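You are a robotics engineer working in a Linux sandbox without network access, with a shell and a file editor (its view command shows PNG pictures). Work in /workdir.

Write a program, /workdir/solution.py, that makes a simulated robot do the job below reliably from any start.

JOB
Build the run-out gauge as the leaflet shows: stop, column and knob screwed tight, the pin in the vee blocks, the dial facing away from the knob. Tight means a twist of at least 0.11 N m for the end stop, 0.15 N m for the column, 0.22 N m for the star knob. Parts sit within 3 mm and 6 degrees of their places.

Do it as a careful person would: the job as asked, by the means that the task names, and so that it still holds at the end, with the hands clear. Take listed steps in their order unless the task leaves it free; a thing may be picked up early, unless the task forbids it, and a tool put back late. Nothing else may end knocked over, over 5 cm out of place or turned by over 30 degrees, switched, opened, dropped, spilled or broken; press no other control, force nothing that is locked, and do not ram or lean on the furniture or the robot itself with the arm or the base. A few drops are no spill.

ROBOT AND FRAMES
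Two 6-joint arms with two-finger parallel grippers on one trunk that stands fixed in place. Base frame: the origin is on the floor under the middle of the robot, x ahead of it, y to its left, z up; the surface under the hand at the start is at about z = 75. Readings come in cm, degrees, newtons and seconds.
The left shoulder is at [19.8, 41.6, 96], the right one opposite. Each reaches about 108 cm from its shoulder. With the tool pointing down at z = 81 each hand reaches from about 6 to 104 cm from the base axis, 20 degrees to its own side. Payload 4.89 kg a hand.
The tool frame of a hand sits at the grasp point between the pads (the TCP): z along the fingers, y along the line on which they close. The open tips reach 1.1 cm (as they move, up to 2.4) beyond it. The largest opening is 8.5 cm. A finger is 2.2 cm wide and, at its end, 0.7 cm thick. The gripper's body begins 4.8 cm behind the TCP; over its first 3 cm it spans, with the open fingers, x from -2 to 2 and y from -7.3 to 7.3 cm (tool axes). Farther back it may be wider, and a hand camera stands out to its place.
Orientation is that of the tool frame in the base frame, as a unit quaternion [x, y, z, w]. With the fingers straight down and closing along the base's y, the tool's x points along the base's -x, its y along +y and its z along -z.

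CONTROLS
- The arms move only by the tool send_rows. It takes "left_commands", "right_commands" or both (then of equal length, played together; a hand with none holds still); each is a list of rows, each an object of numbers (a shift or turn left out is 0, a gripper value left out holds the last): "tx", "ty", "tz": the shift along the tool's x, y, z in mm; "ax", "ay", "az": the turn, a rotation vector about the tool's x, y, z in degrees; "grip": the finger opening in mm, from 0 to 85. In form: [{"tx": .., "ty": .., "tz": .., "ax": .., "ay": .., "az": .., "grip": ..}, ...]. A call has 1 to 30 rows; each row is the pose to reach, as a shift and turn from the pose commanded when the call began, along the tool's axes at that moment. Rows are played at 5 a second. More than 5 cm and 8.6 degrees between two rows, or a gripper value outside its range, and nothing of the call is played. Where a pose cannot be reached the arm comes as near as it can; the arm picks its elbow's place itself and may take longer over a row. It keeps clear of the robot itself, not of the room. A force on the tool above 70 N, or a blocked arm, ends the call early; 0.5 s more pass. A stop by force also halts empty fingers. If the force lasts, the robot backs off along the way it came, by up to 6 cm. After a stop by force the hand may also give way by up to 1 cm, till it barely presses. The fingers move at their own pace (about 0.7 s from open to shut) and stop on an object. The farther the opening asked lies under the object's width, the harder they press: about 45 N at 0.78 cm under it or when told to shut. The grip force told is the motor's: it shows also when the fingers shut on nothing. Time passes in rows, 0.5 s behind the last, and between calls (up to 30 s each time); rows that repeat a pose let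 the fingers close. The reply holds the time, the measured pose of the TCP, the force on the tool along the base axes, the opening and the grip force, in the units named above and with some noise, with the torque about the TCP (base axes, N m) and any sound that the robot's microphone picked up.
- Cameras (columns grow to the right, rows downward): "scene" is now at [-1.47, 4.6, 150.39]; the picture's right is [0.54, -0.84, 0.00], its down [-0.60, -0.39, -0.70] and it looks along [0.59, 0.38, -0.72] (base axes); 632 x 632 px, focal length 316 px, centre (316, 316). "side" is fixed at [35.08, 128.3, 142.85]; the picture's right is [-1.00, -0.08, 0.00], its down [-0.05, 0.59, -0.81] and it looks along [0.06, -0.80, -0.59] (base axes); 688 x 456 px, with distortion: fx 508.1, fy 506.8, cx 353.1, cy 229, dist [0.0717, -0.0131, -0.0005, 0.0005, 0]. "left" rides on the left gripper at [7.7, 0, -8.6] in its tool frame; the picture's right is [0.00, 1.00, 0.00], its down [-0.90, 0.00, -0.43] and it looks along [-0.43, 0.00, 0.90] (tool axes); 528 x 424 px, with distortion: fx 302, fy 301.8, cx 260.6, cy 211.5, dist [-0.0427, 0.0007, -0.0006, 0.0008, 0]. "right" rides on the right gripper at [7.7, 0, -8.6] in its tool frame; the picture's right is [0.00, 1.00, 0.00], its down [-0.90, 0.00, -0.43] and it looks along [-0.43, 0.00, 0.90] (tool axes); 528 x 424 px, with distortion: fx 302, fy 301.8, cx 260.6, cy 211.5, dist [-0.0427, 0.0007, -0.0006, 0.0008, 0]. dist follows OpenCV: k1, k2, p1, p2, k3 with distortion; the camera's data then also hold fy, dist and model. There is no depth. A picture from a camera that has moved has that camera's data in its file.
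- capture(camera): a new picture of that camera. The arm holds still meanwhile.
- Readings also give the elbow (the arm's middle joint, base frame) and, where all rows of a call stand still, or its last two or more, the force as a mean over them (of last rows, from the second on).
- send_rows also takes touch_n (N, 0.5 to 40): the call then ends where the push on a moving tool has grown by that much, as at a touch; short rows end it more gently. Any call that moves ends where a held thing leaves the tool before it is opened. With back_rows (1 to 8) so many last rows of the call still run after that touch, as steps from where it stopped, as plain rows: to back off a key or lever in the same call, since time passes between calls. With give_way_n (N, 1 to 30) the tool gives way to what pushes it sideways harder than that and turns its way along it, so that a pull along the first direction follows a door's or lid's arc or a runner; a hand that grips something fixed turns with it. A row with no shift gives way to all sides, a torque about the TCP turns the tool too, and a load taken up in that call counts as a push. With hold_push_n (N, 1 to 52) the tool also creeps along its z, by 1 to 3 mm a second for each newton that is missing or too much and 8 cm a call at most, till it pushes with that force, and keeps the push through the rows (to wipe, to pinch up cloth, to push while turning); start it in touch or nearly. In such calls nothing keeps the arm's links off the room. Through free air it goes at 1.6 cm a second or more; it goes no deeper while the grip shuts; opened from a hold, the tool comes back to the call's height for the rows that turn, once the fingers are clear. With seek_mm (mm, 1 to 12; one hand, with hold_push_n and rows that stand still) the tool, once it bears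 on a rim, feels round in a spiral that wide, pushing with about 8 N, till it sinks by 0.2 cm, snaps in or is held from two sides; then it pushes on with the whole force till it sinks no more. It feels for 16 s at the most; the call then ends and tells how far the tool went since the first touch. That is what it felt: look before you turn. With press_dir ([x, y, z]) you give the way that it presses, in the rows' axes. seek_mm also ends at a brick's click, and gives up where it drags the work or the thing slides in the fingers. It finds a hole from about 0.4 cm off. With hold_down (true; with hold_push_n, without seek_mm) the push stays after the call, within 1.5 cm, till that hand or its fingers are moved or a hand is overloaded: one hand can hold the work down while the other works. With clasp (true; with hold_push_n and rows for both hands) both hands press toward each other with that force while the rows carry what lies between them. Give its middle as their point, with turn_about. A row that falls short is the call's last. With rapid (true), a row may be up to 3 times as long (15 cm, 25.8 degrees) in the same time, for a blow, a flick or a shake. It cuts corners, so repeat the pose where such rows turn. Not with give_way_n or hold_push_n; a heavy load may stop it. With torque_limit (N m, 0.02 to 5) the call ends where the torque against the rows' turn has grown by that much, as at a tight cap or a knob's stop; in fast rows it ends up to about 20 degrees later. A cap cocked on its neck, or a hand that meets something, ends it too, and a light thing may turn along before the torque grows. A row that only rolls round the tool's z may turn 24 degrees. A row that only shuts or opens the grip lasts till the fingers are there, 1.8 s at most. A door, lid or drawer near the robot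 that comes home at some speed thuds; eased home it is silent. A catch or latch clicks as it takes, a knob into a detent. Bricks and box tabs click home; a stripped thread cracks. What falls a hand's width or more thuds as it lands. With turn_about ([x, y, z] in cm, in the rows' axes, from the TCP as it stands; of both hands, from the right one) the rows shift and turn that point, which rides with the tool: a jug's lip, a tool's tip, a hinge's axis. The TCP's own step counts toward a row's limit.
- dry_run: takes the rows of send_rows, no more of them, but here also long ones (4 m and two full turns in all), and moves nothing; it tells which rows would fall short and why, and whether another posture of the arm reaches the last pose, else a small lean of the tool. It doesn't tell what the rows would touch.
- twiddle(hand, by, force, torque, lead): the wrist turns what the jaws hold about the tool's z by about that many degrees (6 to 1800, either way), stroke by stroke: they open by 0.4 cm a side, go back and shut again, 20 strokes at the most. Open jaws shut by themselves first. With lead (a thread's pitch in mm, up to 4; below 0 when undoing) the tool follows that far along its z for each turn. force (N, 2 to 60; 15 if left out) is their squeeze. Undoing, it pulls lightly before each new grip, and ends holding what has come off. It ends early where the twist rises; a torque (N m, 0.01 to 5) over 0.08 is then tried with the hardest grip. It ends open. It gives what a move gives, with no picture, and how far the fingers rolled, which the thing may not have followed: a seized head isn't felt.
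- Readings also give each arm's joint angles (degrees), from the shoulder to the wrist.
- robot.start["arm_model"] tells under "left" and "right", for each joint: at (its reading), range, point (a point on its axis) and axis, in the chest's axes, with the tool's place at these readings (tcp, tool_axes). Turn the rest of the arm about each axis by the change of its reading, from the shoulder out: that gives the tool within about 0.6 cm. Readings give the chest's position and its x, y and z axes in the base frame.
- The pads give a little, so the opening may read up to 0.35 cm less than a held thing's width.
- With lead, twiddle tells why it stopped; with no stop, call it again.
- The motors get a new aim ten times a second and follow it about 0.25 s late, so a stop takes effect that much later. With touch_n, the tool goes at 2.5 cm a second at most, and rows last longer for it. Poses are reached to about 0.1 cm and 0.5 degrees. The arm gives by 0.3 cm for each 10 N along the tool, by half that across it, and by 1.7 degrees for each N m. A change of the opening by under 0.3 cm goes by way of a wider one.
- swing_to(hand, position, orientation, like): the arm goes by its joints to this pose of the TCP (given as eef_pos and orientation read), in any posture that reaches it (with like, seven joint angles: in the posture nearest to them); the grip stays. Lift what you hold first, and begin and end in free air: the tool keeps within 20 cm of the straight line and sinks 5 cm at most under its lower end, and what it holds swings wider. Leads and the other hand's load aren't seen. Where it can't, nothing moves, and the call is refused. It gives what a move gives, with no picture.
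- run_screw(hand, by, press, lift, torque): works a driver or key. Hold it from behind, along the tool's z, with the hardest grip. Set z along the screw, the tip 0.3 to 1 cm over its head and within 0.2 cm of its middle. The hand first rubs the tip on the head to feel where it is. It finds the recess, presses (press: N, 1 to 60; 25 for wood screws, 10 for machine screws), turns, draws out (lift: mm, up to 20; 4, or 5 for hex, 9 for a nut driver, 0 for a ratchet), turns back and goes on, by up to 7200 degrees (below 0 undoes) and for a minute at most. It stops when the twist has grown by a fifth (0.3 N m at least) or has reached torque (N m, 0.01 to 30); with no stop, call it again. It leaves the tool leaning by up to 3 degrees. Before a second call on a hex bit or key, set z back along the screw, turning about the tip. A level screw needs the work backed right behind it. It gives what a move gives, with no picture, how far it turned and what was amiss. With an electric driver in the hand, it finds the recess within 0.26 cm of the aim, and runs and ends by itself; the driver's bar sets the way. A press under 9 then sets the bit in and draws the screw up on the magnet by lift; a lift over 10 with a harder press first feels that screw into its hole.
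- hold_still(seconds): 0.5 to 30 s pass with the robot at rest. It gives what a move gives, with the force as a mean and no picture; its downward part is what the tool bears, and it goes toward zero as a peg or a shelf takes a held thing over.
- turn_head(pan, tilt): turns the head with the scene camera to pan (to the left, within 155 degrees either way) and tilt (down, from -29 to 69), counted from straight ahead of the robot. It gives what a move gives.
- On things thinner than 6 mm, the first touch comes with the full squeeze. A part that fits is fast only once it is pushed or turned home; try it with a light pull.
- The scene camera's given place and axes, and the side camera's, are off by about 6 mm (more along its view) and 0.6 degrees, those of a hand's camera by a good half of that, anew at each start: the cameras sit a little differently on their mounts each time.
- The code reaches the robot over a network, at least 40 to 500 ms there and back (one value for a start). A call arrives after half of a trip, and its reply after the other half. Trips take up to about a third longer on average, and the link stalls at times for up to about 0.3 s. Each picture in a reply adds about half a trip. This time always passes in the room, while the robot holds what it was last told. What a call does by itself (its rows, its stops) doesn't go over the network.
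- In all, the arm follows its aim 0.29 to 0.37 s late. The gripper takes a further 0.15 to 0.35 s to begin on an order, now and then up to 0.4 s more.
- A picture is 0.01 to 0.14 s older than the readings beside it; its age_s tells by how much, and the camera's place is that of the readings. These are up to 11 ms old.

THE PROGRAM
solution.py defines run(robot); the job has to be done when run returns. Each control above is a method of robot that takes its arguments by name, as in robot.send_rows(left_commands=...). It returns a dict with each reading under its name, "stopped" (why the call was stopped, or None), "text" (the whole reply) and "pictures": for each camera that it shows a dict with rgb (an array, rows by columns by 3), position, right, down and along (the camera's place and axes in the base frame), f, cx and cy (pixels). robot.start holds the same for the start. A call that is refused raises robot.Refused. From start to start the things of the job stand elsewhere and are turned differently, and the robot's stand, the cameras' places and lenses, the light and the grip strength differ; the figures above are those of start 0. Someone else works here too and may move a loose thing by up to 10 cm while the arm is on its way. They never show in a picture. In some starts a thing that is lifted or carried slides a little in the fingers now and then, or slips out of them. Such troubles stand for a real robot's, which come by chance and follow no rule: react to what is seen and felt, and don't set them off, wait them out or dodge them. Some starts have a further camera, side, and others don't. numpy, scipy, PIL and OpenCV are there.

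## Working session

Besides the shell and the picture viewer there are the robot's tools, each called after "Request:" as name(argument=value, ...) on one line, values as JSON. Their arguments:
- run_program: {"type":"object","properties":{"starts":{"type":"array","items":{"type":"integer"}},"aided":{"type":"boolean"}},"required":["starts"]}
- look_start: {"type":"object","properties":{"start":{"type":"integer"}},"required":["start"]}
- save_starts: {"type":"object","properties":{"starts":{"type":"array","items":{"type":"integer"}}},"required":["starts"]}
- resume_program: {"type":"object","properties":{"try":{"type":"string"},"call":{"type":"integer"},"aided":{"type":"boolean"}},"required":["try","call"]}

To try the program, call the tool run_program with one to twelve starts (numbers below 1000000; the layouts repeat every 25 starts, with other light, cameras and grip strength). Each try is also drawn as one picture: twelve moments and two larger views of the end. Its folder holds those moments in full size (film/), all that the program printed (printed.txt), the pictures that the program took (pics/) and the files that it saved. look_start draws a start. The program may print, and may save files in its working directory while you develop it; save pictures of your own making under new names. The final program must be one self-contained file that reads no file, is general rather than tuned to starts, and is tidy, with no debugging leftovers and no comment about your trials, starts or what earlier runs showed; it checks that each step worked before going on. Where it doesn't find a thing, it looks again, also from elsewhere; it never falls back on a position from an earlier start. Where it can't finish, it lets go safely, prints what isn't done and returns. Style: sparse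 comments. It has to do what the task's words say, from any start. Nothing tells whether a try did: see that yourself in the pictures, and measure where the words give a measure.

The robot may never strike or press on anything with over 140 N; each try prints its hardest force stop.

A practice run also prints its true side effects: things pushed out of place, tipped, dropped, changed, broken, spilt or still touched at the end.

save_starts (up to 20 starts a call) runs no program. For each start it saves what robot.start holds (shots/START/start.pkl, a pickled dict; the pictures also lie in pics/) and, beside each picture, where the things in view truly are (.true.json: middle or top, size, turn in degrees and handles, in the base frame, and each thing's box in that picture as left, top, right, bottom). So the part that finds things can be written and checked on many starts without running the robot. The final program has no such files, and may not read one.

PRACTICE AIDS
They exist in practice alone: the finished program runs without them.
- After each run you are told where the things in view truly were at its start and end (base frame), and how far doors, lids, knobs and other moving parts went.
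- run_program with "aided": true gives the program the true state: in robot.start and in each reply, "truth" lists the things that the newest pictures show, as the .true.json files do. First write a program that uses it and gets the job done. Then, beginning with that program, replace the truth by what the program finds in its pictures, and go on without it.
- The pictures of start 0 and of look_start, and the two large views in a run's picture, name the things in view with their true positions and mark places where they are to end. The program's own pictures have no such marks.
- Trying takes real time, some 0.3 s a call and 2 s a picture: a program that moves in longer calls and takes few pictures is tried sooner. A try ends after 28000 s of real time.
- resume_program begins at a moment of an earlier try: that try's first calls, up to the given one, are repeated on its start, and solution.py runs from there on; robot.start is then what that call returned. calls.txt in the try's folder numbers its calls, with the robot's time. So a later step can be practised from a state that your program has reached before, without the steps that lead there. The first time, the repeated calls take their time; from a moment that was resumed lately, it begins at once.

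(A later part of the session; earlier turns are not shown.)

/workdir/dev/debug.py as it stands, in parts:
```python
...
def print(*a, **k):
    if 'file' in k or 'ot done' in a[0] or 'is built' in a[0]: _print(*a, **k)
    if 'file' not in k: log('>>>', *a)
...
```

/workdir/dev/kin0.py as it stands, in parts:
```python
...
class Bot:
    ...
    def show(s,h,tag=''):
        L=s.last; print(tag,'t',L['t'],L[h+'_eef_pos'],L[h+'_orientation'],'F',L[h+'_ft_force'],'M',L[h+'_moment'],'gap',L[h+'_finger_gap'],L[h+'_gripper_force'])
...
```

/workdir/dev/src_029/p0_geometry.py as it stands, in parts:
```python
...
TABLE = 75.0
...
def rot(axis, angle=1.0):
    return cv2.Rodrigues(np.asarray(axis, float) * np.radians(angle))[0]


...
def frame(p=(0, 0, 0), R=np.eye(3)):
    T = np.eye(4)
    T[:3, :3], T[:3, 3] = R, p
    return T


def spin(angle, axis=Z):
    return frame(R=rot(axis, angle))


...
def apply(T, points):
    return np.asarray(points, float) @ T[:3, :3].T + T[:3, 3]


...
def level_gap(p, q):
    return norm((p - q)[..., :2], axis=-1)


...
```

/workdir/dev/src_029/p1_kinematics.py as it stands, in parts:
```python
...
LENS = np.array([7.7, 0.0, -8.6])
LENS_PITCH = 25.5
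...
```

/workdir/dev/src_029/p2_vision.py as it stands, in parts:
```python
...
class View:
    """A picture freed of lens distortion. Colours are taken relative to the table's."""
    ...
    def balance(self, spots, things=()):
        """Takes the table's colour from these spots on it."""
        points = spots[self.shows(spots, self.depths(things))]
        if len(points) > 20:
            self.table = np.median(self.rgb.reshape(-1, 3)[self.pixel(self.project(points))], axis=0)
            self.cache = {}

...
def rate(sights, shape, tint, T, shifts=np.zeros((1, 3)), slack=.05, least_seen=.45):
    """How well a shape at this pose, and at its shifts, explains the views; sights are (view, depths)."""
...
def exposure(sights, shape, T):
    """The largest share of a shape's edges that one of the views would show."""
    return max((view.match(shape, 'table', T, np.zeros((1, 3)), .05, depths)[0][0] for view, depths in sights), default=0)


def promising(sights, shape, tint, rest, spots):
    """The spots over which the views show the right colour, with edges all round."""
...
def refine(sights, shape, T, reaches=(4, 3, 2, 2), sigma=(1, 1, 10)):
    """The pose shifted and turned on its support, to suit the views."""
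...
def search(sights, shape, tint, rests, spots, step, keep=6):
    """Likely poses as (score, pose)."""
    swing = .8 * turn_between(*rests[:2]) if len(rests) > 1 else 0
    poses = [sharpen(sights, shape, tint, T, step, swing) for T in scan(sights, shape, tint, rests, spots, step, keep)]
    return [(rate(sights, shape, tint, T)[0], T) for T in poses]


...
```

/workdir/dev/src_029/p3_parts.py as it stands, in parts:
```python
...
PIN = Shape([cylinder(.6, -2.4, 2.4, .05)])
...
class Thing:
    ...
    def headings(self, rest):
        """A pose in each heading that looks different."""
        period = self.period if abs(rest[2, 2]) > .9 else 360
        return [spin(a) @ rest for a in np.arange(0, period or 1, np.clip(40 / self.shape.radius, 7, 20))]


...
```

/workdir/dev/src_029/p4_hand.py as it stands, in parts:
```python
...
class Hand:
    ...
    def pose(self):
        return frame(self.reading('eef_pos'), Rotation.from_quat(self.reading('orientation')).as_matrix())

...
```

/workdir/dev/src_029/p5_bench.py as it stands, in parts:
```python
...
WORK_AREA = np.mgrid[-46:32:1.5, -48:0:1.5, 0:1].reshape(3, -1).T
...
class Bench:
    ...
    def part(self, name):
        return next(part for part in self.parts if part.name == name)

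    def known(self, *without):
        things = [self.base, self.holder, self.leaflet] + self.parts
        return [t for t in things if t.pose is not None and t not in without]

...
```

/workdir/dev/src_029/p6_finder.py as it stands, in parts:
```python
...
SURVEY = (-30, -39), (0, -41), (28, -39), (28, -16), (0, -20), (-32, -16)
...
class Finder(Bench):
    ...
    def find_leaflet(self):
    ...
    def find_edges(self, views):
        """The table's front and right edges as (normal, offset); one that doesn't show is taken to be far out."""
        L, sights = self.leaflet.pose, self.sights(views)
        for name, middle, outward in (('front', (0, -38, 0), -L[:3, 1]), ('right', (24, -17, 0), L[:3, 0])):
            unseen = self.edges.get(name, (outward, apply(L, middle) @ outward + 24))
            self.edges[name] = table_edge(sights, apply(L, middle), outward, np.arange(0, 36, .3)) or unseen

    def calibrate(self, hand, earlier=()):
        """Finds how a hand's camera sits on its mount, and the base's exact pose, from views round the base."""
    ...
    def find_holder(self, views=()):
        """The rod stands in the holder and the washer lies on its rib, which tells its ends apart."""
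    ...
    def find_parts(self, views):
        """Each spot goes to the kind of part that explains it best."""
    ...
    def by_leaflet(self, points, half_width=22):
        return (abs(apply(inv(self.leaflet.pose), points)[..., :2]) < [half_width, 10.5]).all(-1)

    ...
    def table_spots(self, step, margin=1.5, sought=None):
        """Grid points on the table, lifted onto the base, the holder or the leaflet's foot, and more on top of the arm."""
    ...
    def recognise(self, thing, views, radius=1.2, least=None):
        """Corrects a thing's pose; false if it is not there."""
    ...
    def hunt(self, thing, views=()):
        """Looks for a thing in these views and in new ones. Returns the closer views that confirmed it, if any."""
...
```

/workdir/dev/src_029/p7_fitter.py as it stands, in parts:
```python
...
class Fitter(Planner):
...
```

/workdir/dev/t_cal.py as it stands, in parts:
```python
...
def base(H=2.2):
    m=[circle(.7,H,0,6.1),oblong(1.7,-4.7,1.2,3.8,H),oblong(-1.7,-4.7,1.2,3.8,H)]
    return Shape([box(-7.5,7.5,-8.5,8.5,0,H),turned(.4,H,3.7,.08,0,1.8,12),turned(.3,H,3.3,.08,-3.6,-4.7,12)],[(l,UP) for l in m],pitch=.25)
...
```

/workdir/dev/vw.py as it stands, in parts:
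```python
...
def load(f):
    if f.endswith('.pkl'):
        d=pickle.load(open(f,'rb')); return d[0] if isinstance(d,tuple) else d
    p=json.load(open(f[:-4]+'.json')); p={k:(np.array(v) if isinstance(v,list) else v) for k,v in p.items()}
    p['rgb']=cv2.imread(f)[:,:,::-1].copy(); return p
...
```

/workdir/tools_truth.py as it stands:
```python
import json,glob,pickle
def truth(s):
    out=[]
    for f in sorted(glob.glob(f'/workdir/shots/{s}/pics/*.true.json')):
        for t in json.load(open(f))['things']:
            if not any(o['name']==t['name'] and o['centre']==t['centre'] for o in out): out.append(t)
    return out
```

View /workdir/pics/a.png

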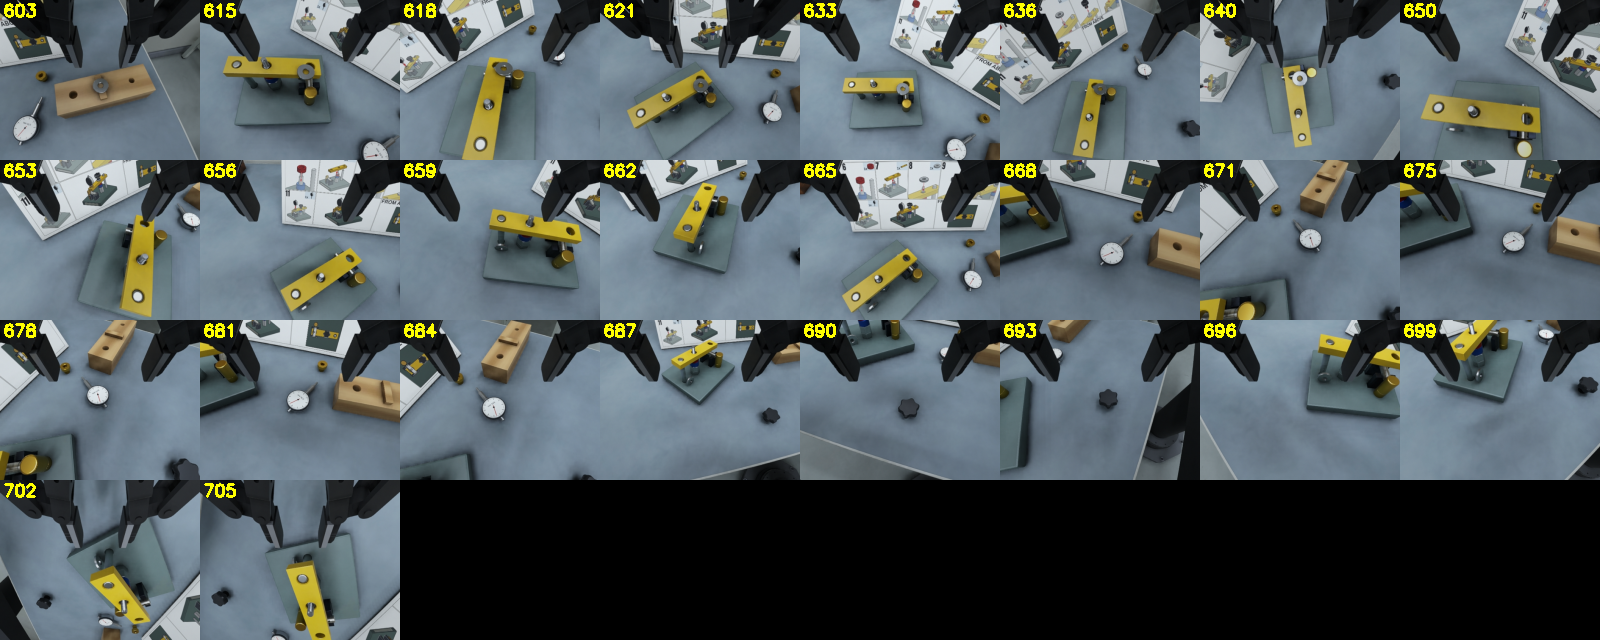

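View /workdir/pics/b.png

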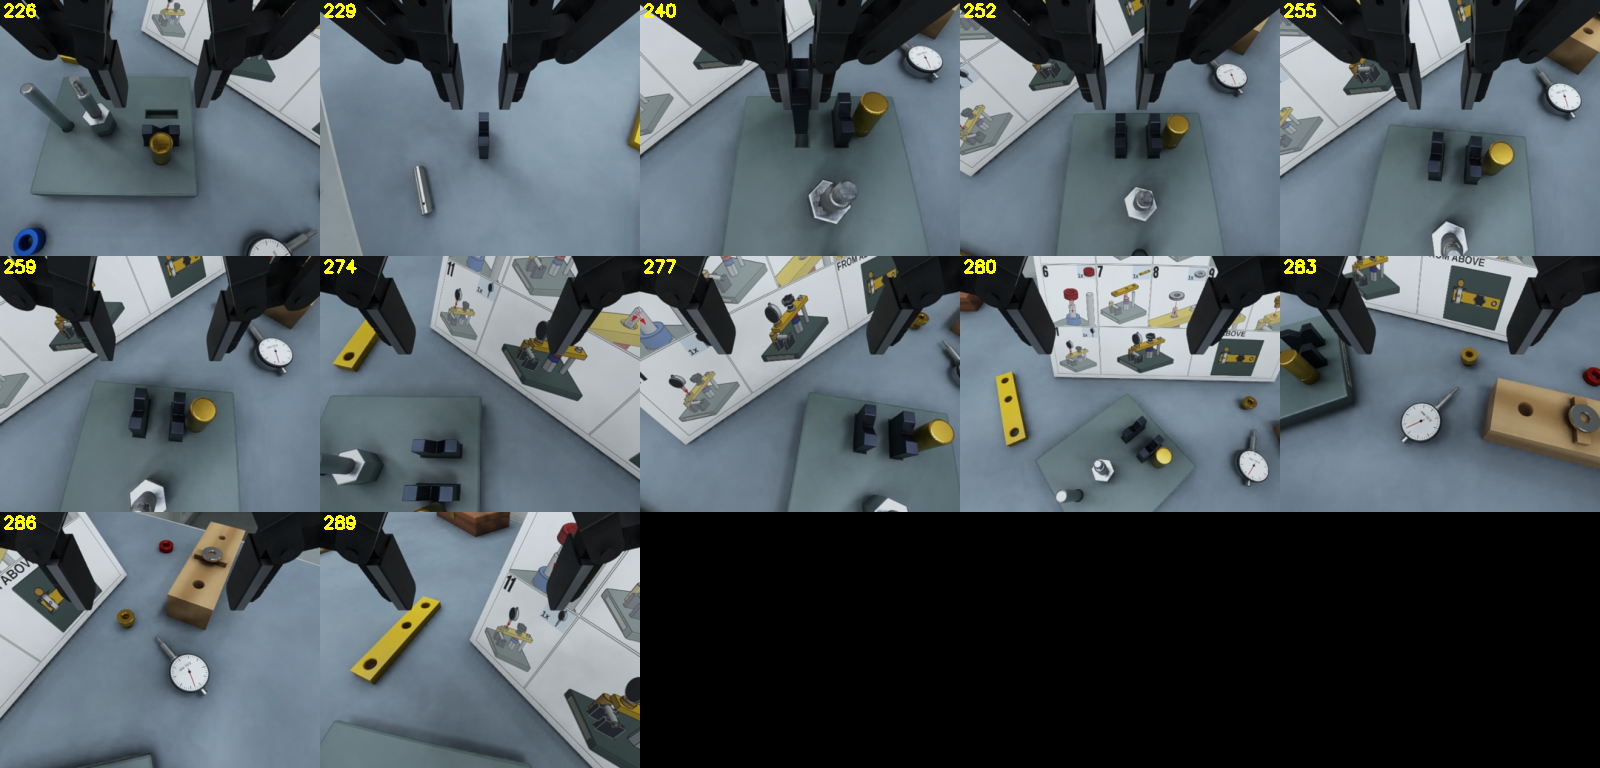

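```bash
cd /workdir && python3 - <<'E'
import cv2,numpy as np
ims=[]
for n,(x,y) in ((615,(290,190)),(618,(275,185)),(636,(262,235)),(640,(265,205)),(659,(240,270)),(662,(265,240))):
    im=cv2.imread(f'runs/029_start112/pics/{n}_left.png')[::-1,::-1]
    ims.append(cv2.resize(im[y-66:y+66,x-66:x+66],None,fx=4,fy=4,interpolation=cv2.INTER_CUBIC))
cv2.imwrite('pics/show.png',np.vstack([np.hstack(ims[:3]),np.hstack(ims[3:])]))
E
sed -n 590,650p runs/029_start112/calls.txt | tr '\n' ';'; echo; for r in 024 028; do ls -l --time-style=+%H:%M runs/${r}_*/printed.txt | awk '{print $6,$7}' | sort | tr '\n' ' '; echo; done; cat dev/exp_resume.py; cat src/p2_vision.py
```

```text
590 1505.3 s send_rows;591 1508.7 s send_rows;592 1509.9 s send_rows;593 1511.7 s send_rows;594 1516.4 s send_rows;595 1518.2 s send_rows;596 1520.0 s send_rows;597 1523.8 s send_rows;598 1525.0 s hold_still;599 1525.2 s capture;600 1528.5 s send_rows;601 1529.6 s hold_still;602 1529.8 s capture;603 1532.7 s send_rows;604 1533.9 s hold_still;605 1534.1 s capture;606 1536.8 s send_rows;607 1538.0 s hold_still;608 1538.2 s capture;609 1541.6 s send_rows;610 1542.8 s hold_still;611 1542.9 s capture;612 1546.8 s send_rows;613 1547.9 s hold_still;614 1548.1 s capture;615 1551.1 s send_rows;616 1552.3 s hold_still;617 1552.5 s capture;618 1555.8 s send_rows;619 1557.0 s hold_still;620 1557.2 s capture;621 1562.7 s send_rows;622 1563.9 s hold_still;623 1564.1 s capture;624 1567.3 s send_rows;625 1568.5 s hold_still;626 1568.7 s capture;627 1573.9 s send_rows;628 1575.1 s hold_still;629 1575.2 s capture;630 1578.4 s send_rows;631 1579.6 s hold_still;632 1579.8 s capture;633 1583.5 s send_rows;634 1584.7 s hold_still;635 1584.9 s capture;636 1587.8 s send_rows;637 1588.9 s hold_still;638 1589.1 s capture;639 1592.5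 s send_rows;640 1593.7 s hold_still;641 1593.8 s capture;642 1598.9 s send_rows;643 1600.0 s hold_still;644 1600.2 s capture;645 1603.4 s send_rows;646 1604.6 s hold_still;647 1604.8 s capture;648 1612.3 s send_rows;649 1613.5 s hold_still;650 1613.7 s capture;
13:29 runs/024_start29/printed.txt 
15:36 runs/028_start90/printed.txt 15:38 runs/028_start89/printed.txt 15:40 runs/028_start86/printed.txt 15:44 runs/028_start81/printed.txt 15:49 runs/028_start87/printed.txt 16:06 runs/028_start85/printed.txt 
# dev only: go on from the state of an earlier run
_RUN, _N, _LOST = '023_start29', 80, 'dial indicator'
def _survey(self):
    import glob
    x = pickle.load(open('/workdir/runs/%s/v%03d.pkl' % (_RUN, _N), 'rb'))
    for t, (_, P, ft) in zip([self.base, self.holder, self.leaflet] + self.parts, x[4]):
        t.pose = P
        if t in self.parts: t.fitted = bool(ft)
    self.edges = x[9]
    for fn in sorted(glob.glob('/workdir/runs/%s/v*.pkl' % _RUN))[:_N]:
        y = pickle.load(open(fn, 'rb'))
        h = self.hands[SIDES.index(y[7])]
        if abs(y[3] - np.eye(4)).max() > 1e-6: h.mount, h.calibrated = y[3], True
    y = pickle.load(open('/workdir/runs/%s/v%03d.pkl' % (_RUN, 24), 'rb'))
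    self.patch = Delaunay([P[:2, 3] for _, P, _ in y[4] if P is not None])
    self.move_base(raised(self.base.pose, TABLE - self.base.pose[2, 3]))
    for h in self.hands: h.parked = h.side != x[7]
    part = self.part(_LOST); part.pose, part.last_seen = None, self.hands[SIDES.index(x[7])].pose[:3, 3]
Fitter.survey = _survey


# ---------------------------------------------------------------- seeing

BINS = 8


class Shape(Solid):
    """A solid with the edges that a camera can see: outlines, creases and marks (loop, normal of its face)."""

    def __init__(self, pieces, marks=(), pitch=.2, painted=None):
        super().__init__(pieces)
        edges = [(a, b, n, n, True) for loop, n in marks for a, b in zip(loop, np.roll(loop, -1, 0))]
        marked = len(edges)
        for hull in self.hulls:
            normals = hull.equations[:, :3]
            for i, (triangle, neighbours) in enumerate(zip(hull.simplices, hull.neighbors)):
                for k, j in enumerate(neighbours):
                    bend = normals[i] @ normals[j]
                    if j > i and bend < .9999:
                        edges.append((*hull.points[np.delete(triangle, k)], normals[i], normals[j], bend < .55))
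        rows = []
        for k, (a, b, n1, n2, sharp) in enumerate(edges):
            length = norm(b - a)
            n = max(1, round(length / pitch))
            rows += [np.r_[a + (b - a) * (i + .5) / n, (b - a) / length, n1, n2, sharp, k < marked, length / n / pitch]
                     for i in range(n)]
        rows = np.array(rows)
        self.points, self.tangents, self.face1, self.face2 = np.split(rows[:, :12], 4, 1)
        self.sharp, self.marked = rows[:, 12] > 0, rows[:, 13] > 0
        self.weights = np.minimum(rows[:, 14], 1.5) * np.where(self.marked, 1.5, 1)
        self.cloud = self.surface(.4 if self.radius < 8 else .6 if self.radius < 15 else 1.2)
        inner = np.vstack([p.mean(0) + .65 * (Solid([p]).surface(self.radius / 6) - p.mean(0)) for p in painted or pieces])
        self.inner = inner[np.random.default_rng(0).permutation(len(inner))[:24]]
        self.seen_from = {}

    def edges(self, eye):
        sight = eye - self.points
        front1, front2 = (self.face1 * sight).sum(1) > 0, (self.face2 * sight).sum(1) > 0
        i = np.flatnonzero((front1 ^ front2) | (self.sharp & front1))
        return i[~self.hides(self.points[i], eye)]

    def shares(self, i, eye):
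        """The weights of edge samples, the less the more they are foreshortened."""
        return self.weights[i] * norm(np.cross(self.tangents[i], unit(eye - self.points[i])), axis=1)

    def sketch(self, eye, count=64):
        """An even sample of the edges and points just outside the outline, kept for like lines of sight."""
        key = tuple(np.round(unit(eye - self.centre) * 9))
        if key not in self.seen_from:
            i = self.edges(eye)
            total = np.cumsum(self.shares(i, eye))
            i = i[np.searchsorted(total, (np.arange(count) + .5) / count * total[-1])]
            sight, out = unit(self.points[i] - eye), self.face1[i] + self.face2[i]
            beside = self.points[i] + .6 * unit(out - sight * (out * sight).sum(1, keepdims=True))
            self.seen_from[key] = i, beside[~self.hides(beside + 30 * sight, eye, -.2)][::2]
        return self.seen_from[key]


def printed(brightness, window=np.ones((15, 15))):
    paper, ink = cv2.dilate(brightness, window), cv2.erode(brightness, window)
    return ramp(paper, -.1, .15) * ramp(paper - ink, .15, .35)


Placed = namedtuple('Placed', 'shape pose')
TINTS = {
    'table': lambda r, g, b: ramp(np.hypot(r - g, b - g), .09, .05) * ramp(g, -1.1, -.8),
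    'green': lambda r, g, b: (.6 + .4 * ramp(g - b, .02, .05)) * ramp(g - r, -.05, -.01),
    'print': lambda r, g, b: printed(g) * ramp(g, -.4, 0),
    'wood': lambda r, g, b: ramp(r - b, .25, .5) * ramp(r - g, .1, .2),
    'yellow': lambda r, g, b: ramp(g - b - 1.2 * (r - g), .1, .3) * ramp(r - g, 0, .1),
    'blue': lambda r, g, b: ramp(b - r, .2, .6),
    'red': lambda r, g, b: ramp(r - g, .4, .8),
    'black': lambda r, g, b: ramp(np.maximum(r, b), -.15, -.55),
    'steel': lambda r, g, b: ramp(abs(r - b), .6, .4) * ramp(g, -1.3, -.9),
}


class View:
    """A picture freed of lens distortion. Colours are taken relative to the table's."""

    def __init__(self, picture, tool=None, gap=None, mount=np.eye(4), links=()):
        self.tool = tool
        self.K = np.array([[picture['f'], 0, picture['cx'] - .5],
                           [0, picture.get('fy', picture['f']), picture['cy'] - .5], [0, 0, 1]])
        self.height, self.width = picture['rgb'].shape[:2]
        maps = cv2.initUndistortRectifyMap(self.K, np.array(picture.get('dist', np.zeros(5)), float), None, self.K,
                                           (self.width, self.height), cv2.CV_32FC1)
        rgb = cv2.remap(picture['rgb'].astype(np.float32), *maps, cv2.INTER_CUBIC, borderMode=cv2.BORDER_REPLICATE)
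        self.rgb = cv2.GaussianBlur(rgb, (0, 0), .7).clip(0, 255)
        self.given = frame(picture['position'], np.c_[picture['right'], picture['down'], picture['along']])
        self.remount(mount)
        self.free = np.zeros((self.height, self.width), np.uint8)
        self.free[3:-3, 3:-3] = 1
        if tool is not None:
            self.free[-14:] = 0
            for piece in finger_pieces(gap):
                piece[:, 2] = np.maximum(piece[:, 2], -8)
                outline = cv2.convexHull(self.project(apply(tool, piece)).clip(-900, 1500).astype(np.int32))
                cv2.fillConvexPoly(self.free, outline, 0)
                cv2.polylines(self.free, [outline], True, 0, 16 if (mount == np.eye(4)).all() else 3)
        for point in links:
            depth = (point - self.eye) @ self.pose[:3, 2]
            if depth > .6 * norm(point - self.eye):
                centre = self.project(point).clip(-3000, 3000).astype(int).tolist()
                cv2.circle(self.free, centre, int(8 * self.K[0, 0] * norm(point - self.eye) / depth ** 2), 0, -1)
        self.table = np.median(self.rgb[self.free > 0], axis=0)
        self.cache = {}

    def remount(self, mount):
        self.pose = self.given @ mount
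        self.eye, self.matrix = self.pose[:3, 3], self.pose[:3, :3] @ self.K.T

    def project(self, points):
        h = (points - self.eye) @ self.matrix
        return h[..., :2] / np.maximum(h[..., 2:], .5)

    def pixel(self, uv):
        u, v = (uv + .5).astype(np.int32).T
        return (v.clip(0, self.height - 1) * self.width + u.clip(0, self.width - 1)).T

    def scale(self, point):
        return self.K[0, 0] / max((point - self.eye) @ self.pose[:3, 2], 5)

    def depths(self, things):
        """For each pixel, how far one can see past the fingers and these things."""
        depth = np.where(self.free > 0, np.float32(1e3), np.float32(-1e3))
        for thing in things:
            eye, rays = apply(inv(thing.pose), self.eye), inv(self.matrix) @ thing.pose[:3, :3]
            if (apply(thing.pose, thing.shape.centre) - self.eye) @ self.pose[:3, 2] < -thing.shape.radius:
                continue
            for piece, planes in zip(thing.shape.pieces, np.split(thing.shape.planes, thing.shape.first[1:])):
                h = (apply(thing.pose, piece) - self.eye) @ self.matrix
                uv = h[:, :2] / h[:, 2:] if h[:, 2].min() > 1 else np.array([[0, 0], [self.width, self.height]])
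                u0, v0 = np.clip(uv.min(0), 0, [self.width, self.height]).astype(int)
                u1, v1 = np.clip(uv.max(0) + 2, 0, [self.width, self.height]).astype(int)
                u, v = np.arange(u0, u1, dtype=np.float32), np.arange(v0, v1, dtype=np.float32)[:, None]
                enter, leave = np.zeros((v1 - v0, u1 - u0), np.float32), np.float32(1e3)
                for (a, b, c), outside in zip((planes[:, :3] @ rays.T).tolist(), (planes[:, :3] @ eye + planes[:, 3]).tolist()):
                    closing = -(a * u + b * v + c)
                    t = outside / np.maximum(closing, 1e-6) if outside > 0 else outside / np.minimum(closing, -1e-6)
                    enter, leave = (np.maximum(enter, t), leave) if outside > 0 else (enter, np.minimum(leave, t))
                window = depth[v0:v1, u0:u1]
                np.minimum(window, np.where(enter < leave, enter, 1e3), out=window)
        return depth.ravel()

    def shows(self, points, depths):
        return (points - self.eye) @ self.pose[:3, 2] < depths[self.pixel(self.project(points))] + .15

    def balance(self, spots, things=()):
        """Takes the table's colour from these spots on it."""
        points = spots[self.shows(spots, self.depths(things))]
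        if len(points) > 20:
            self.table = np.median(self.rgb.reshape(-1, 3)[self.pixel(self.project(points))], axis=0)
            self.cache = {}

    def tint(self, name):
        """For each pixel, how well it suits a colour, in percent."""
        if name not in self.cache:
            logs = np.log((cv2.GaussianBlur(self.rgb, (0, 0), .8) + 6) / (self.table + 6))
            self.cache[name] = (100 * TINTS[name](*cv2.split(logs))).astype(np.int8).ravel()
        return self.cache[name]

    def response(self, spread):
        """For each edge direction and pixel, how surely such an edge lies within the spread, in percent."""
        spread = min((0, 1, 2, 3, 5, 8), key=lambda s: abs(s - spread))
        if spread not in self.cache:
            rgb = self.rgb / np.float32(self.table.mean())
            gx, gy = cv2.Sobel(rgb, -1, 1, 0, scale=1 / 8), cv2.Sobel(rgb, -1, 0, 1, scale=1 / 8)
            xx, xy, yy = [(a * b).mean(2) for a, b in ((gx, gx), (gx, gy), (gy, gy))]
            size = np.sqrt(xx + yy)
            crest = ramp(size / (cv2.dilate(size, np.ones((3, 3))) + 1e-6), .6, .9) * ramp(size, .008, .05)
            normal = np.arctan2(2 * xy, xx - yy) / 2
            maps = []
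            for k in range(BINS):
                edge = crest * ramp(abs(np.cos(normal - k * np.pi / BINS)), .8, .97)
                near = cv2.dilate(edge, cv2.getStructuringElement(cv2.MORPH_ELLIPSE, (2 * spread + 1,) * 2))
                near = cv2.GaussianBlur(near, (0, 0), .5 + .3 * spread)
                maps.append((100 * near - 60 * cv2.blur(near, (21 + 6 * spread,) * 2)).round().astype(np.int8).ravel())
            self.cache[spread] = np.array(maps)
        return self.cache[spread]

    def trace(self, shape, T, i):
        """Pixels and normals of edge samples."""
        points = apply(T, shape.points[i])
        uv = self.project(points)
        along = unit(self.project(points + .02 * shape.tangents[i] @ T[:3, :3].T) - uv)
        return uv, np.c_[-along[:, 1], along[:, 0]]

    def outline(self, shape, T, depths):
        i = shape.edges(apply(inv(T), self.eye))
        i = i[self.shows(apply(T, shape.points[i]), depths)]
        return (i, *self.trace(shape, T, i))

    def snap(self, uv, normals, reach):
        """Offset and strength of the likeliest edge along each normal."""
        d = np.arange(-reach - 1, reach + 1.01, .5)
        q = (uv[:, None] + normals[:, None] * d[:, None]).astype(np.float32)
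        profile = cv2.remap(self.rgb, q[..., 0], q[..., 1], cv2.INTER_LINEAR)
        slope = norm(profile[:, 2:] - profile[:, :-2], axis=2)
        d, middle, rows = d[2:-2], slope[:, 1:-1], np.arange(len(uv))
        peak = (middle >= slope[:, :-2]) & (middle >= slope[:, 2:])
        j = (peak * np.sqrt(middle) * np.exp(-.85 * (d / reach) ** 2)).argmax(1)
        a, b, c = slope[rows, j], slope[rows, j + 1], slope[rows, j + 2]
        return d[j] + (.25 * (a - c) / np.minimum(a - 2 * b + c, -1e-3)).clip(-.5, .5), peak[rows, j] * ramp(b, 2, 16)

    def roughness(self, T, radius, z):
        """How much the brightness changes along a cylinder about this height, on the side that faces the camera."""
        facing = heading(apply(inv(T), self.eye))
        rim = np.array([rot(Z, facing + a) @ X for a in range(-60, 61, 8)]) * radius
        uv = self.project(apply(T, rim[:, None] + np.outer(z + np.arange(-.35, .36, .07), Z))).astype(np.float32)
        if not self.free.ravel()[self.pixel(uv)].all():
            return np.nan
        shade = np.log(cv2.remap(self.rgb, uv[..., 0], uv[..., 1], cv2.INTER_LINEAR).mean(2) + 25)
        return ((shade[:, 4:] - 2 * shade[:, 2:-2] + shade[:, :-4]) ** 2).mean()

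    def contrast(self, shape, T, U):
        """How much darker it is where only pose T puts a shape than where only pose U does, over all such pixels."""
        here, there = (self.depths([Placed(shape, P)]) < 500 for P in (T, U))
        shade, count = np.log(self.rgb.mean(2).ravel() + 10), min((here & ~there).sum(), (there & ~here).sum())
        return count and count * (shade[there & ~here].mean() - shade[here & ~there].mean())

    def match(self, shape, tint, T, shifts, slack, depths):
        """For each shift of the pose: the share of its edges in view, and how well edges, colour and ground agree."""
        i, beside = shape.sketch(apply(inv(T), self.eye))
        normals = self.trace(shape, T, i)[1]
        bins = np.round(np.arctan2(normals[:, 1], normals[:, 0]) / np.pi * BINS).astype(int) % BINS
        h = ((apply(T, np.r_[shape.points[i], shape.inner, beside]) - self.eye) @ self.matrix).astype(np.float32)
        h = h + (shifts @ self.matrix).astype(np.float32)[:, None]
        pixel = self.pixel(h[..., :2] / np.maximum(h[..., 2:], .5))
        n, m = len(i), len(i) + len(shape.inner)
        seen, ground = h[:, :m, 2] < depths[pixel[:, :m]] + .15, (depths[pixel[:, m:]] > 500) & (T[2, 3] < TABLE + 5)
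        edges = self.response(slack * self.scale(T[:3, 3]))[bins, pixel[:, :n]] * seen[:, :n] * np.float32(.01)
        mean = edges.sum(1) / (seen[:, :n].sum(1) + 1)
        facing = np.cos((bins[:, None] - np.arange(BINS)) * np.pi / BINS) ** 6
        weakest = ((edges @ facing + mean[:, None]) / (seen[:, :n] @ facing + 1)).min(1)
        colour = (self.tint(tint)[pixel[:, n:m]] * seen[:, n:]).sum(1) / 100 / (seen[:, n:].sum(1) + .5)
        bare = ((self.tint('table')[pixel[:, m:]] * ground).sum(1) / 100 + 3) / (ground.sum(1) + 3)
        share = seen[:, :n].mean(1)
        return share, ((mean + weakest) / 2).clip(0) * ramp(colour, -.1, .6) * ramp(bare, -.1, .75) * ramp(share, -1.5, .9)


def rate(sights, shape, tint, T, shifts=np.zeros((1, 3)), slack=.05, least_seen=.45):
    """How well a shape at this pose, and at its shifts, explains the views; sights are (view, depths)."""
    total, weight = np.zeros(len(shifts)), np.zeros(len(shifts))
    centre = apply(T, shape.centre)
    for view, depths in sights:
        uv, scale = view.project(centre), view.scale(centre)
        if (abs(uv - view.K[:2, 2]) < view.K[:2, 2] + (shape.radius + 3) * scale).all():
            share, score = view.match(shape, tint, T, shifts, slack, depths)
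            share = share ** 2 * min(1, scale * shape.radius / 16)
            total, weight = total + share * score, weight + share
    return total / np.maximum(weight, least_seen)


def exposure(sights, shape, T):
    """The largest share of a shape's edges that one of the views would show."""
    return max((view.match(shape, 'table', T, np.zeros((1, 3)), .05, depths)[0][0] for view, depths in sights), default=0)


def promising(sights, shape, tint, rest, spots):
    """The spots over which the views show the right colour, with edges all round."""
    middle = spots + apply(rest, shape.centre) * Z
    votes, shown = np.zeros(len(spots)), np.zeros(len(spots))
    for view, depths in sights:
        seen = view.shows(middle, depths)
        if seen.any():
            size = int(np.clip(view.scale(middle[seen].mean(0)) * min(shape.radius, 3), 3, 41))
            likely = cv2.blur(ramp(view.tint(tint), 40, 70).reshape(view.height, -1).astype(np.float32), (size, size))
            if shape.radius < 8:
                for edges in view.response(1).reshape(BINS // 2, 2, view.height, -1) > 40:
                    likely *= cv2.dilate(edges.any(0).astype(np.uint8), np.ones((2 * size + 3,) * 2))
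            votes += seen * ramp(likely.ravel()[view.pixel(view.project(middle))], .1, .3)
            shown += seen
    return spots[votes > .6 * shown]


def scan(sights, shape, tint, rests, spots, step, keep):
    """The best few poses among these rest poses, centred over these spots."""
    tiles, found = np.unique(spots[:, :2] // max(5, step * 12), axis=0, return_inverse=True)[1].ravel(), []
    for k in np.unique(tiles):
        tile = spots[tiles == k]
        centre = tile.mean(0)
        clearest = sorted(sights, key=lambda s: -s[0].shows(tile + Z, s[1]).mean() * s[0].scale(centre))[:3]
        for rest in rests:
            T = shifted(rest, centre - apply(rest, shape.centre) * [1, 1, 0])
            scores = rate(clearest if shape.radius < 8 else sights, shape, tint, T, tile - centre, step * .6)
            found.append((scores.max(), shifted(T, tile[scores.argmax()] - centre)))
    best = []
    for score, T in sorted(found, key=lambda f: -f[0]):
        if score > .05 and len(best) < keep and all(distance(T, B) > 3 * step or turn_between(T, B) > 40 for B in best):
            best.append(T)
    return best


def fit(scene, sigma, reaches=(6, 4, 3, 2, 2)):
    """Least-squares match of edges. scene(x) lists (view, depths, shape, pose); sigma bounds each unknown."""
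    sigma = np.array(sigma, float)
    x = np.zeros(len(sigma))
    for reach in reaches:
        samples = []
        for k, (view, depths, shape, T) in enumerate(scene(x)):
            i, uv, normals = view.outline(shape, T, depths)
            if len(i):
                offset, strength = view.snap(uv, normals, reach)
                samples.append((k, i, uv + normals * offset[:, None], normals, strength * shape.shares(i, apply(inv(T), view.eye))))
        if not samples:
            break

        def misfit(x):
            items = scene(x)
            return np.concatenate([((items[k][0].project(apply(items[k][3], items[k][2].points[i])) - edge) * normals).sum(1)
                                   for k, i, edge, normals, _ in samples])

        strength, start = np.concatenate([s[4] for s in samples]), misfit(x)
        J = np.array([(misfit(x + e * 1e-3) - start) / 1e-3 for e in np.eye(len(x))]).T
        change = 0 * x
        for k in range(6):
            w = strength / (1 + ((start + J @ change) / max(.5, reach * .6 ** (k + 1))) ** 2)
            change = np.linalg.solve(J.T @ (J * w[:, None]) + np.diag(sigma ** -2), -J.T @ (w * start) - x / sigma ** 2)
        x = x + change
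    return x


def refine(sights, shape, T, reaches=(4, 3, 2, 2), sigma=(1, 1, 10)):
    """The pose shifted and turned on its support, to suit the views."""
    centre = apply(T, shape.centre)

    def moved(x):
        return about(centre, slide(*x)) @ T

    return moved(fit(lambda x: [(view, depths, shape, moved(x)) for view, depths in sights], sigma, reaches))


def sharpen(sights, shape, tint, T, step, swing):
    """The best of a fine grid of poses round this one, refined."""
    centre, shifts = apply(T, shape.centre), disc((0, 0), step, step / 4.01) * [1, 1, 0]
    poses = [about(centre, spin(a)) @ T for a in np.linspace(-swing, swing, 7 if swing else 1)]
    scores = np.array([rate(sights, shape, tint, P, shifts, step / 6) for P in poses])
    k, j = np.unravel_index(scores.argmax(), scores.shape)
    return refine(sights, shape, shifted(poses[k], shifts[j]), (3, 2, 2))


def search(sights, shape, tint, rests, spots, step, keep=6):
    """Likely poses as (score, pose)."""
    swing = .8 * turn_between(*rests[:2]) if len(rests) > 1 else 0
    poses = [sharpen(sights, shape, tint, T, step, swing) for T in scan(sights, shape, tint, rests, spots, step, keep)]
    return [(rate(sights, shape, tint, T)[0], T) for T in poses]


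def propped(sights, shape, tint, T, support):
    """Likely poses near this one, as (score, pose), for a thing that leans with its lowest point at this height."""
    def ranked(T, turns, reach):
        found, shifts = [], disc((0, 0), reach, reach / 4.01) * [1, 1, 0]
        for P in [about(apply(T, shape.centre), turn) @ T for turn in turns]:
            P = raised(P, support - shape.lowest(P))
            scores = rate(sights, shape, tint, P, shifts, reach / 6)
            found.append((scores.max(), shifted(P, shifts[scores.argmax()])))
        return [P for _, P in sorted(found, key=lambda f: -f[0])]

    def leans(step, count):
        return [spin(k * step, axis) for k in range(count + 1) for axis in circle(1, 0, n=6 * k or 1)]

    def polished(T):
        T = ranked(T, [spin(a, T[:3, 2]) for a in range(0, 360, 6)], .5)[0]
        T = ranked(T, leans(4, 2), .4)[0]
        centre = frame(apply(T, shape.centre))
        x = fit(lambda x: [(*sight, shape, centre @ nudge(x) @ inv(centre) @ T) for sight in sights], [.3, .3, .1, 4, 4, 4], (3, 2, 2))
        return centre @ nudge(x) @ inv(centre) @ T

    return [(rate(sights, shape, tint, P)[0], P) for P in map(polished, ranked(T, leans(11, 4), 1.4)[:4])]


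def table_edge(sights, origin, outward, distances):
    """The nearest long straight edge at the table's height, as (normal, offset), or None."""
    lines = []
    for turn in range(-21, 22):
        normal = rot(Z, turn) @ outward
        along = np.cross(Z, normal)
        points = origin + distances[:, None, None] * normal + np.arange(-33, 34, 1.5)[:, None] * along
        total, count = 0, 12
        for view, depths in sights:
            uv = view.project(points)
            du, dv = np.moveaxis(view.project(points + .1 * along) - uv, -1, 0)
            bins = np.round(np.arctan2(du, -dv) / np.pi * BINS).astype(int) % BINS
            seen = view.shows(points, depths)
            total = total + (view.response(2)[bins, view.pixel(uv)] * seen).sum(1) / 100
            count = count + seen.sum(1)
        lines += [(score, d, normal) for score, d in zip(total / count, distances)]
    best = max(line[0] for line in lines)
    if best < .2:
        return None
    nearest = min(d for score, d, _ in lines if score > .7 * best)
    _, d, normal = max((line for line in lines if line[1] < nearest + 1), key=lambda line: line[0])
    return normal, origin @ normal + d
```

View /workdir/pics/show.png

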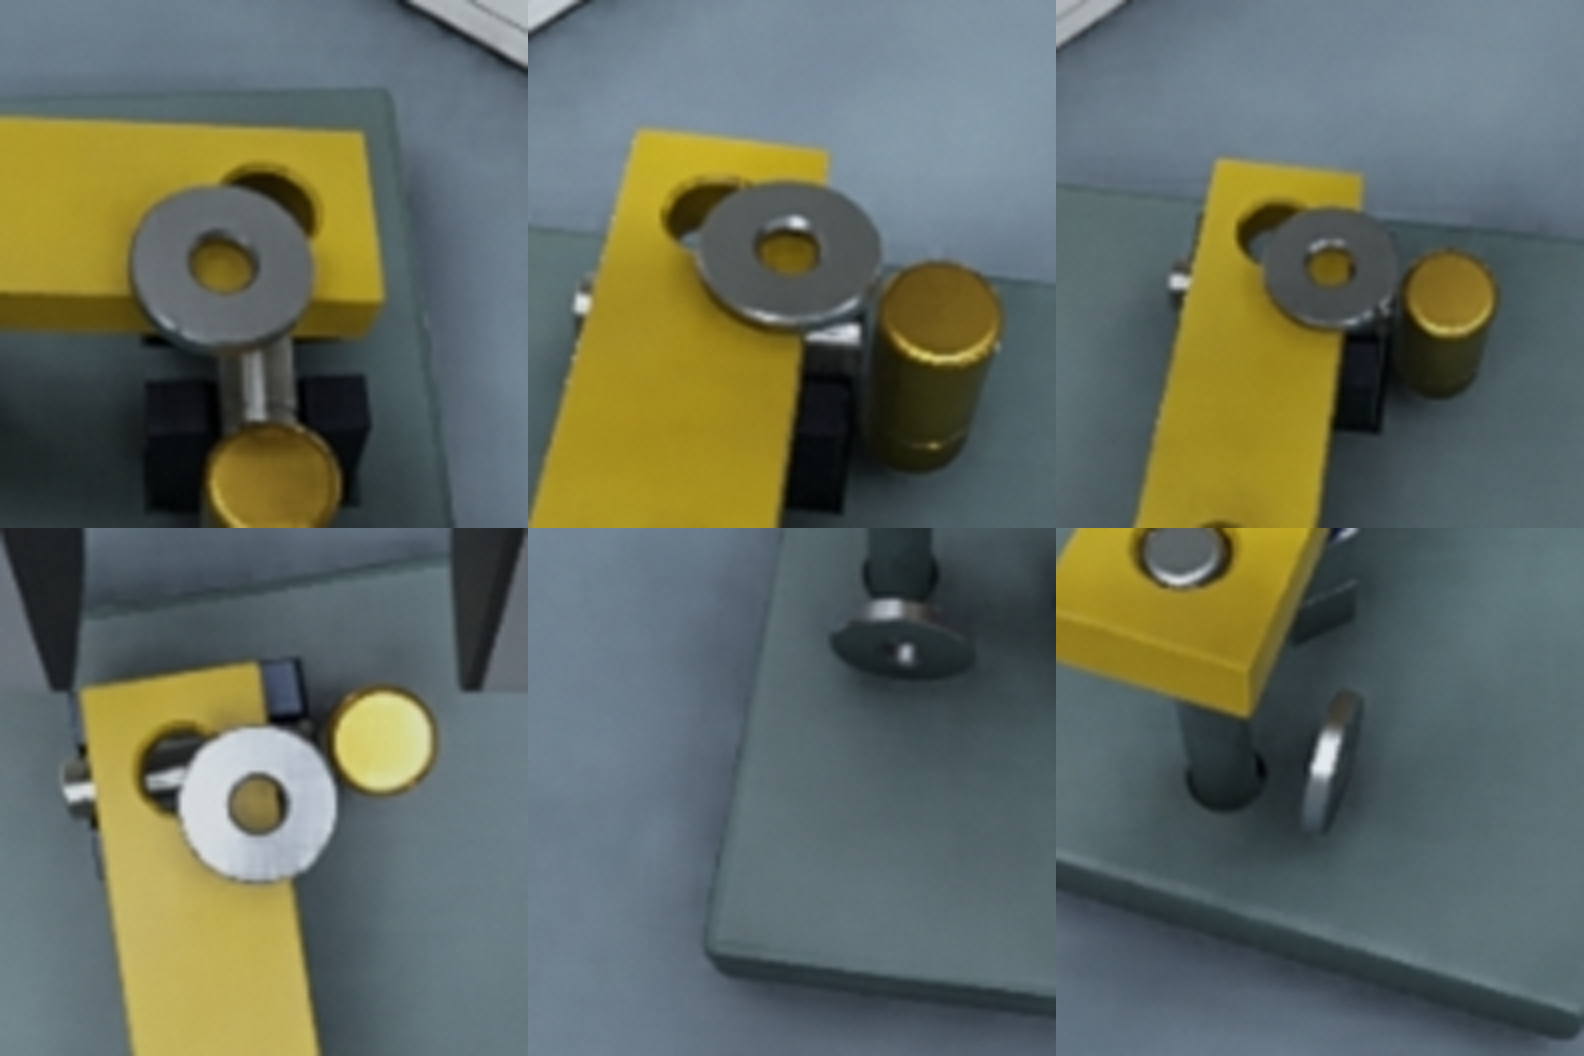

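```bash
cd /workdir && cat >> dev/lib.py <<'E'
def raw(run_,n,gap=8.5,mount=np.eye(4)):
    f=glob.glob(f'/workdir/runs/*{run_}/pics/{n:03d}_*.png')[0]
    p=json.load(open(f[:-4]+'.json')); p['rgb']=cv2.imread(f)[...,::-1].copy()
    if 'scene' in f: return View(p)
    C=frame(p['position'],np.c_[p['right'],p['down'],p['along']])
    Rc=np.array([[0,1,0],[-np.cos(np.radians(LENS_PITCH)),0,-np.sin(np.radians(LENS_PITCH))],[-np.sin(np.radians(LENS_PITCH)),0,np.cos(np.radians(LENS_PITCH))]]).T
    v=View(p,C@inv(frame(LENS,Rc)),gap,mount); v.n=n
    return v
def numbers(run_,side='left'):
    return sorted(int(f.split('/')[-1].split('_')[0]) for f in glob.glob(f'/workdir/runs/*{run_}/pics/*_{side}.png'))
E
grep -n "LENS" src/p1*.py src/p0*.py | head; cat > /tmp/a.py <<'E'
exec(open('/workdir/dev/lib.py').read())
R='029_start112'
N=numbers(R); print(N[:32], numbers(R,'scene'))
class Rb: start={}
f=Fitter(Rb)
sc=raw(R,numbers(R,'scene')[1])
f.rig.now={'head pan, tilt':(0,0)}
import types
pic=json.load(open(glob.glob(f'/workdir/runs/{R}/pics/%03d_scene.json'%numbers(R,'scene')[1])[0])); pic['rgb']=cv2.imread(glob.glob(f'/workdir/runs/{R}/pics/%03d_scene.png'%numbers(R,'scene')[1])[0])[...,::-1].copy()
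f.rig.picture=lambda c:pic
f.find_leaflet(); print(f.leaflet.pose[:3,3])
Q=N[1:]
def nxt(*a,**k):
    v=raw(R,Q.pop(0),8.5,f.hands[0].mount); v.balance(apply(f.leaflet.pose,WORK_AREA),f.known()); print(' view',v.n); return v
f.look_at=nxt
L=f.leaflet.pose; hand=f.hands[0]
views=[nxt() for _ in SURVEY]
f.recognise(f.leaflet,views,8); f.find_edges(views); print(f.edges)
print(bool(f.hunt(f.base,views)), f.base.pose[:3,3])
av=f.calibrate(hand,views); f.recognise(f.leaflet,views,2); f.find_holder(av)
spots,sights=f.table_spots(.5),f.sights(av)
spots = spots[(spots[:, 2] == TABLE) & ~f.by_leaflet(spots)]
pin=f.part('setting pin')
near=promising(sights,PIN,'steel',pin.rests[0],spots); print(len(near), level_gap(near,np.array([30.7,66.4,75])).min(), level_gap(spots,np.array([30.7,66.4,75])).min())
for s,T in search(sights,PIN,'steel',pin.headings(pin.rests[0]),near,.5): print('%.2f'%s,T[:3,3])
T=frame((30.7,66.4,75.6))@spin(-12)@frame(R=rot(X,90))
print([(v.n,round(rate([(v,d)],PIN,'steel',refine([(v,d)],PIN,T))[0],2),round(exposure([(v,d)],PIN,T),2)) for v,d in sights])
f.find_parts(av)
for p in f.parts: print(p.name, None if p.pose is None else p.pose[:3,3])
pickle.dump((hand.mount,f.edges,[t.pose for t in [f.base,f.holder,f.leaflet]+f.parts]),open('/tmp/s112.pkl','wb'))
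E
time python3 /tmp/a.py
```

```text
src/p1_kinematics.py:11:LENS = np.array([7.7, 0.0, -8.6])
src/p1_kinematics.py:12:LENS_PITCH = 25.5
[0, 14, 18, 21, 25, 28, 32, 36, 40, 43, 47, 51, 54, 58, 62, 65, 69, 73, 76, 80, 84, 88, 91, 95, 107, 110, 114, 124, 134, 137, 153, 156] [0, 10]
[75.4  32.43 75.  ]
 view 14
 view 18
 view 21
 view 25
 view 28
 view 32
{'front': (array([-1.  , -0.01,  0.  ]), np.float64(-23.014031960363376)), 'right': (array([-0.01, -1.  ,  0.  ]), np.float64(5.529776422288144))}
 view 36
 view 40
True [50.16 42.33 75.  ]
 view 43
 view 47
 view 51
 view 54
 view 58
 view 62
 view 65
 view 69
 view 73
 view 76
 view 80
 view 84
4251 0.293445337629354 0.293445337629354
0.20 [30.79 66.35 75.6 ]
0.18 [30.78 66.36 75.6 ]
0.10 [52.85 20.93 75.6 ]
0.11 [52.85 20.91 75.6 ]
0.15 [49.41 24.2  75.6 ]
0.16 [49.34 24.06 75.6 ]
[(14, np.float64(0.26), np.float64(1.0)), (18, np.float64(0.0), np.float64(0.16)), (21, np.float64(0.0), np.float64(0.0)), (25, np.float64(0.0), np.float64(0.0)), (28, np.float64(0.0), np.float64(0.0)), (32, np.float64(0.0), np.float64(0.0)), (43, np.float64(0.27), np.float64(1.0)), (47, np.float64(0.0), np.float64(0.0)), (51, np.float64(0.0), np.float64(0.0)), (54, np.float64(0.0), np.float64(0.0)), (58, np.float64(0.0), np.float64(0.0)), (62, np.float64(0.0), np.float64(0.0)), (65, np.float64(0.0), np.float64(0.0)), (69, np.float64(0.0), np.float64(0.0)), (73, np.float64(0.0), np.float64(0.0)), (76, np.float64(0.0), np.float64(0.05))]
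end stop [35.97 75.66 75.  ]
column [41.67 20.82 75.  ]
guide rod [52.66 12.77 75.4 ]
vee block [47.48 76.71 75.  ]
vee block [38.68 67.62 75.  ]
setting pin None
thick spacer [35.88 41.11 75.  ]
thin spacer [61.8   2.87 75.  ]
gauge arm [59.95 60.35 75.  ]
washer [52.81  7.97 80.2 ]
star knob [32.18 28.25 75.  ]
stem bush [59.4  19.39 75.  ]
dial indicator [49.5  22.41 75.  ]
real	0m25.426s
user	0m25.268s
sys	0m0.316s
```

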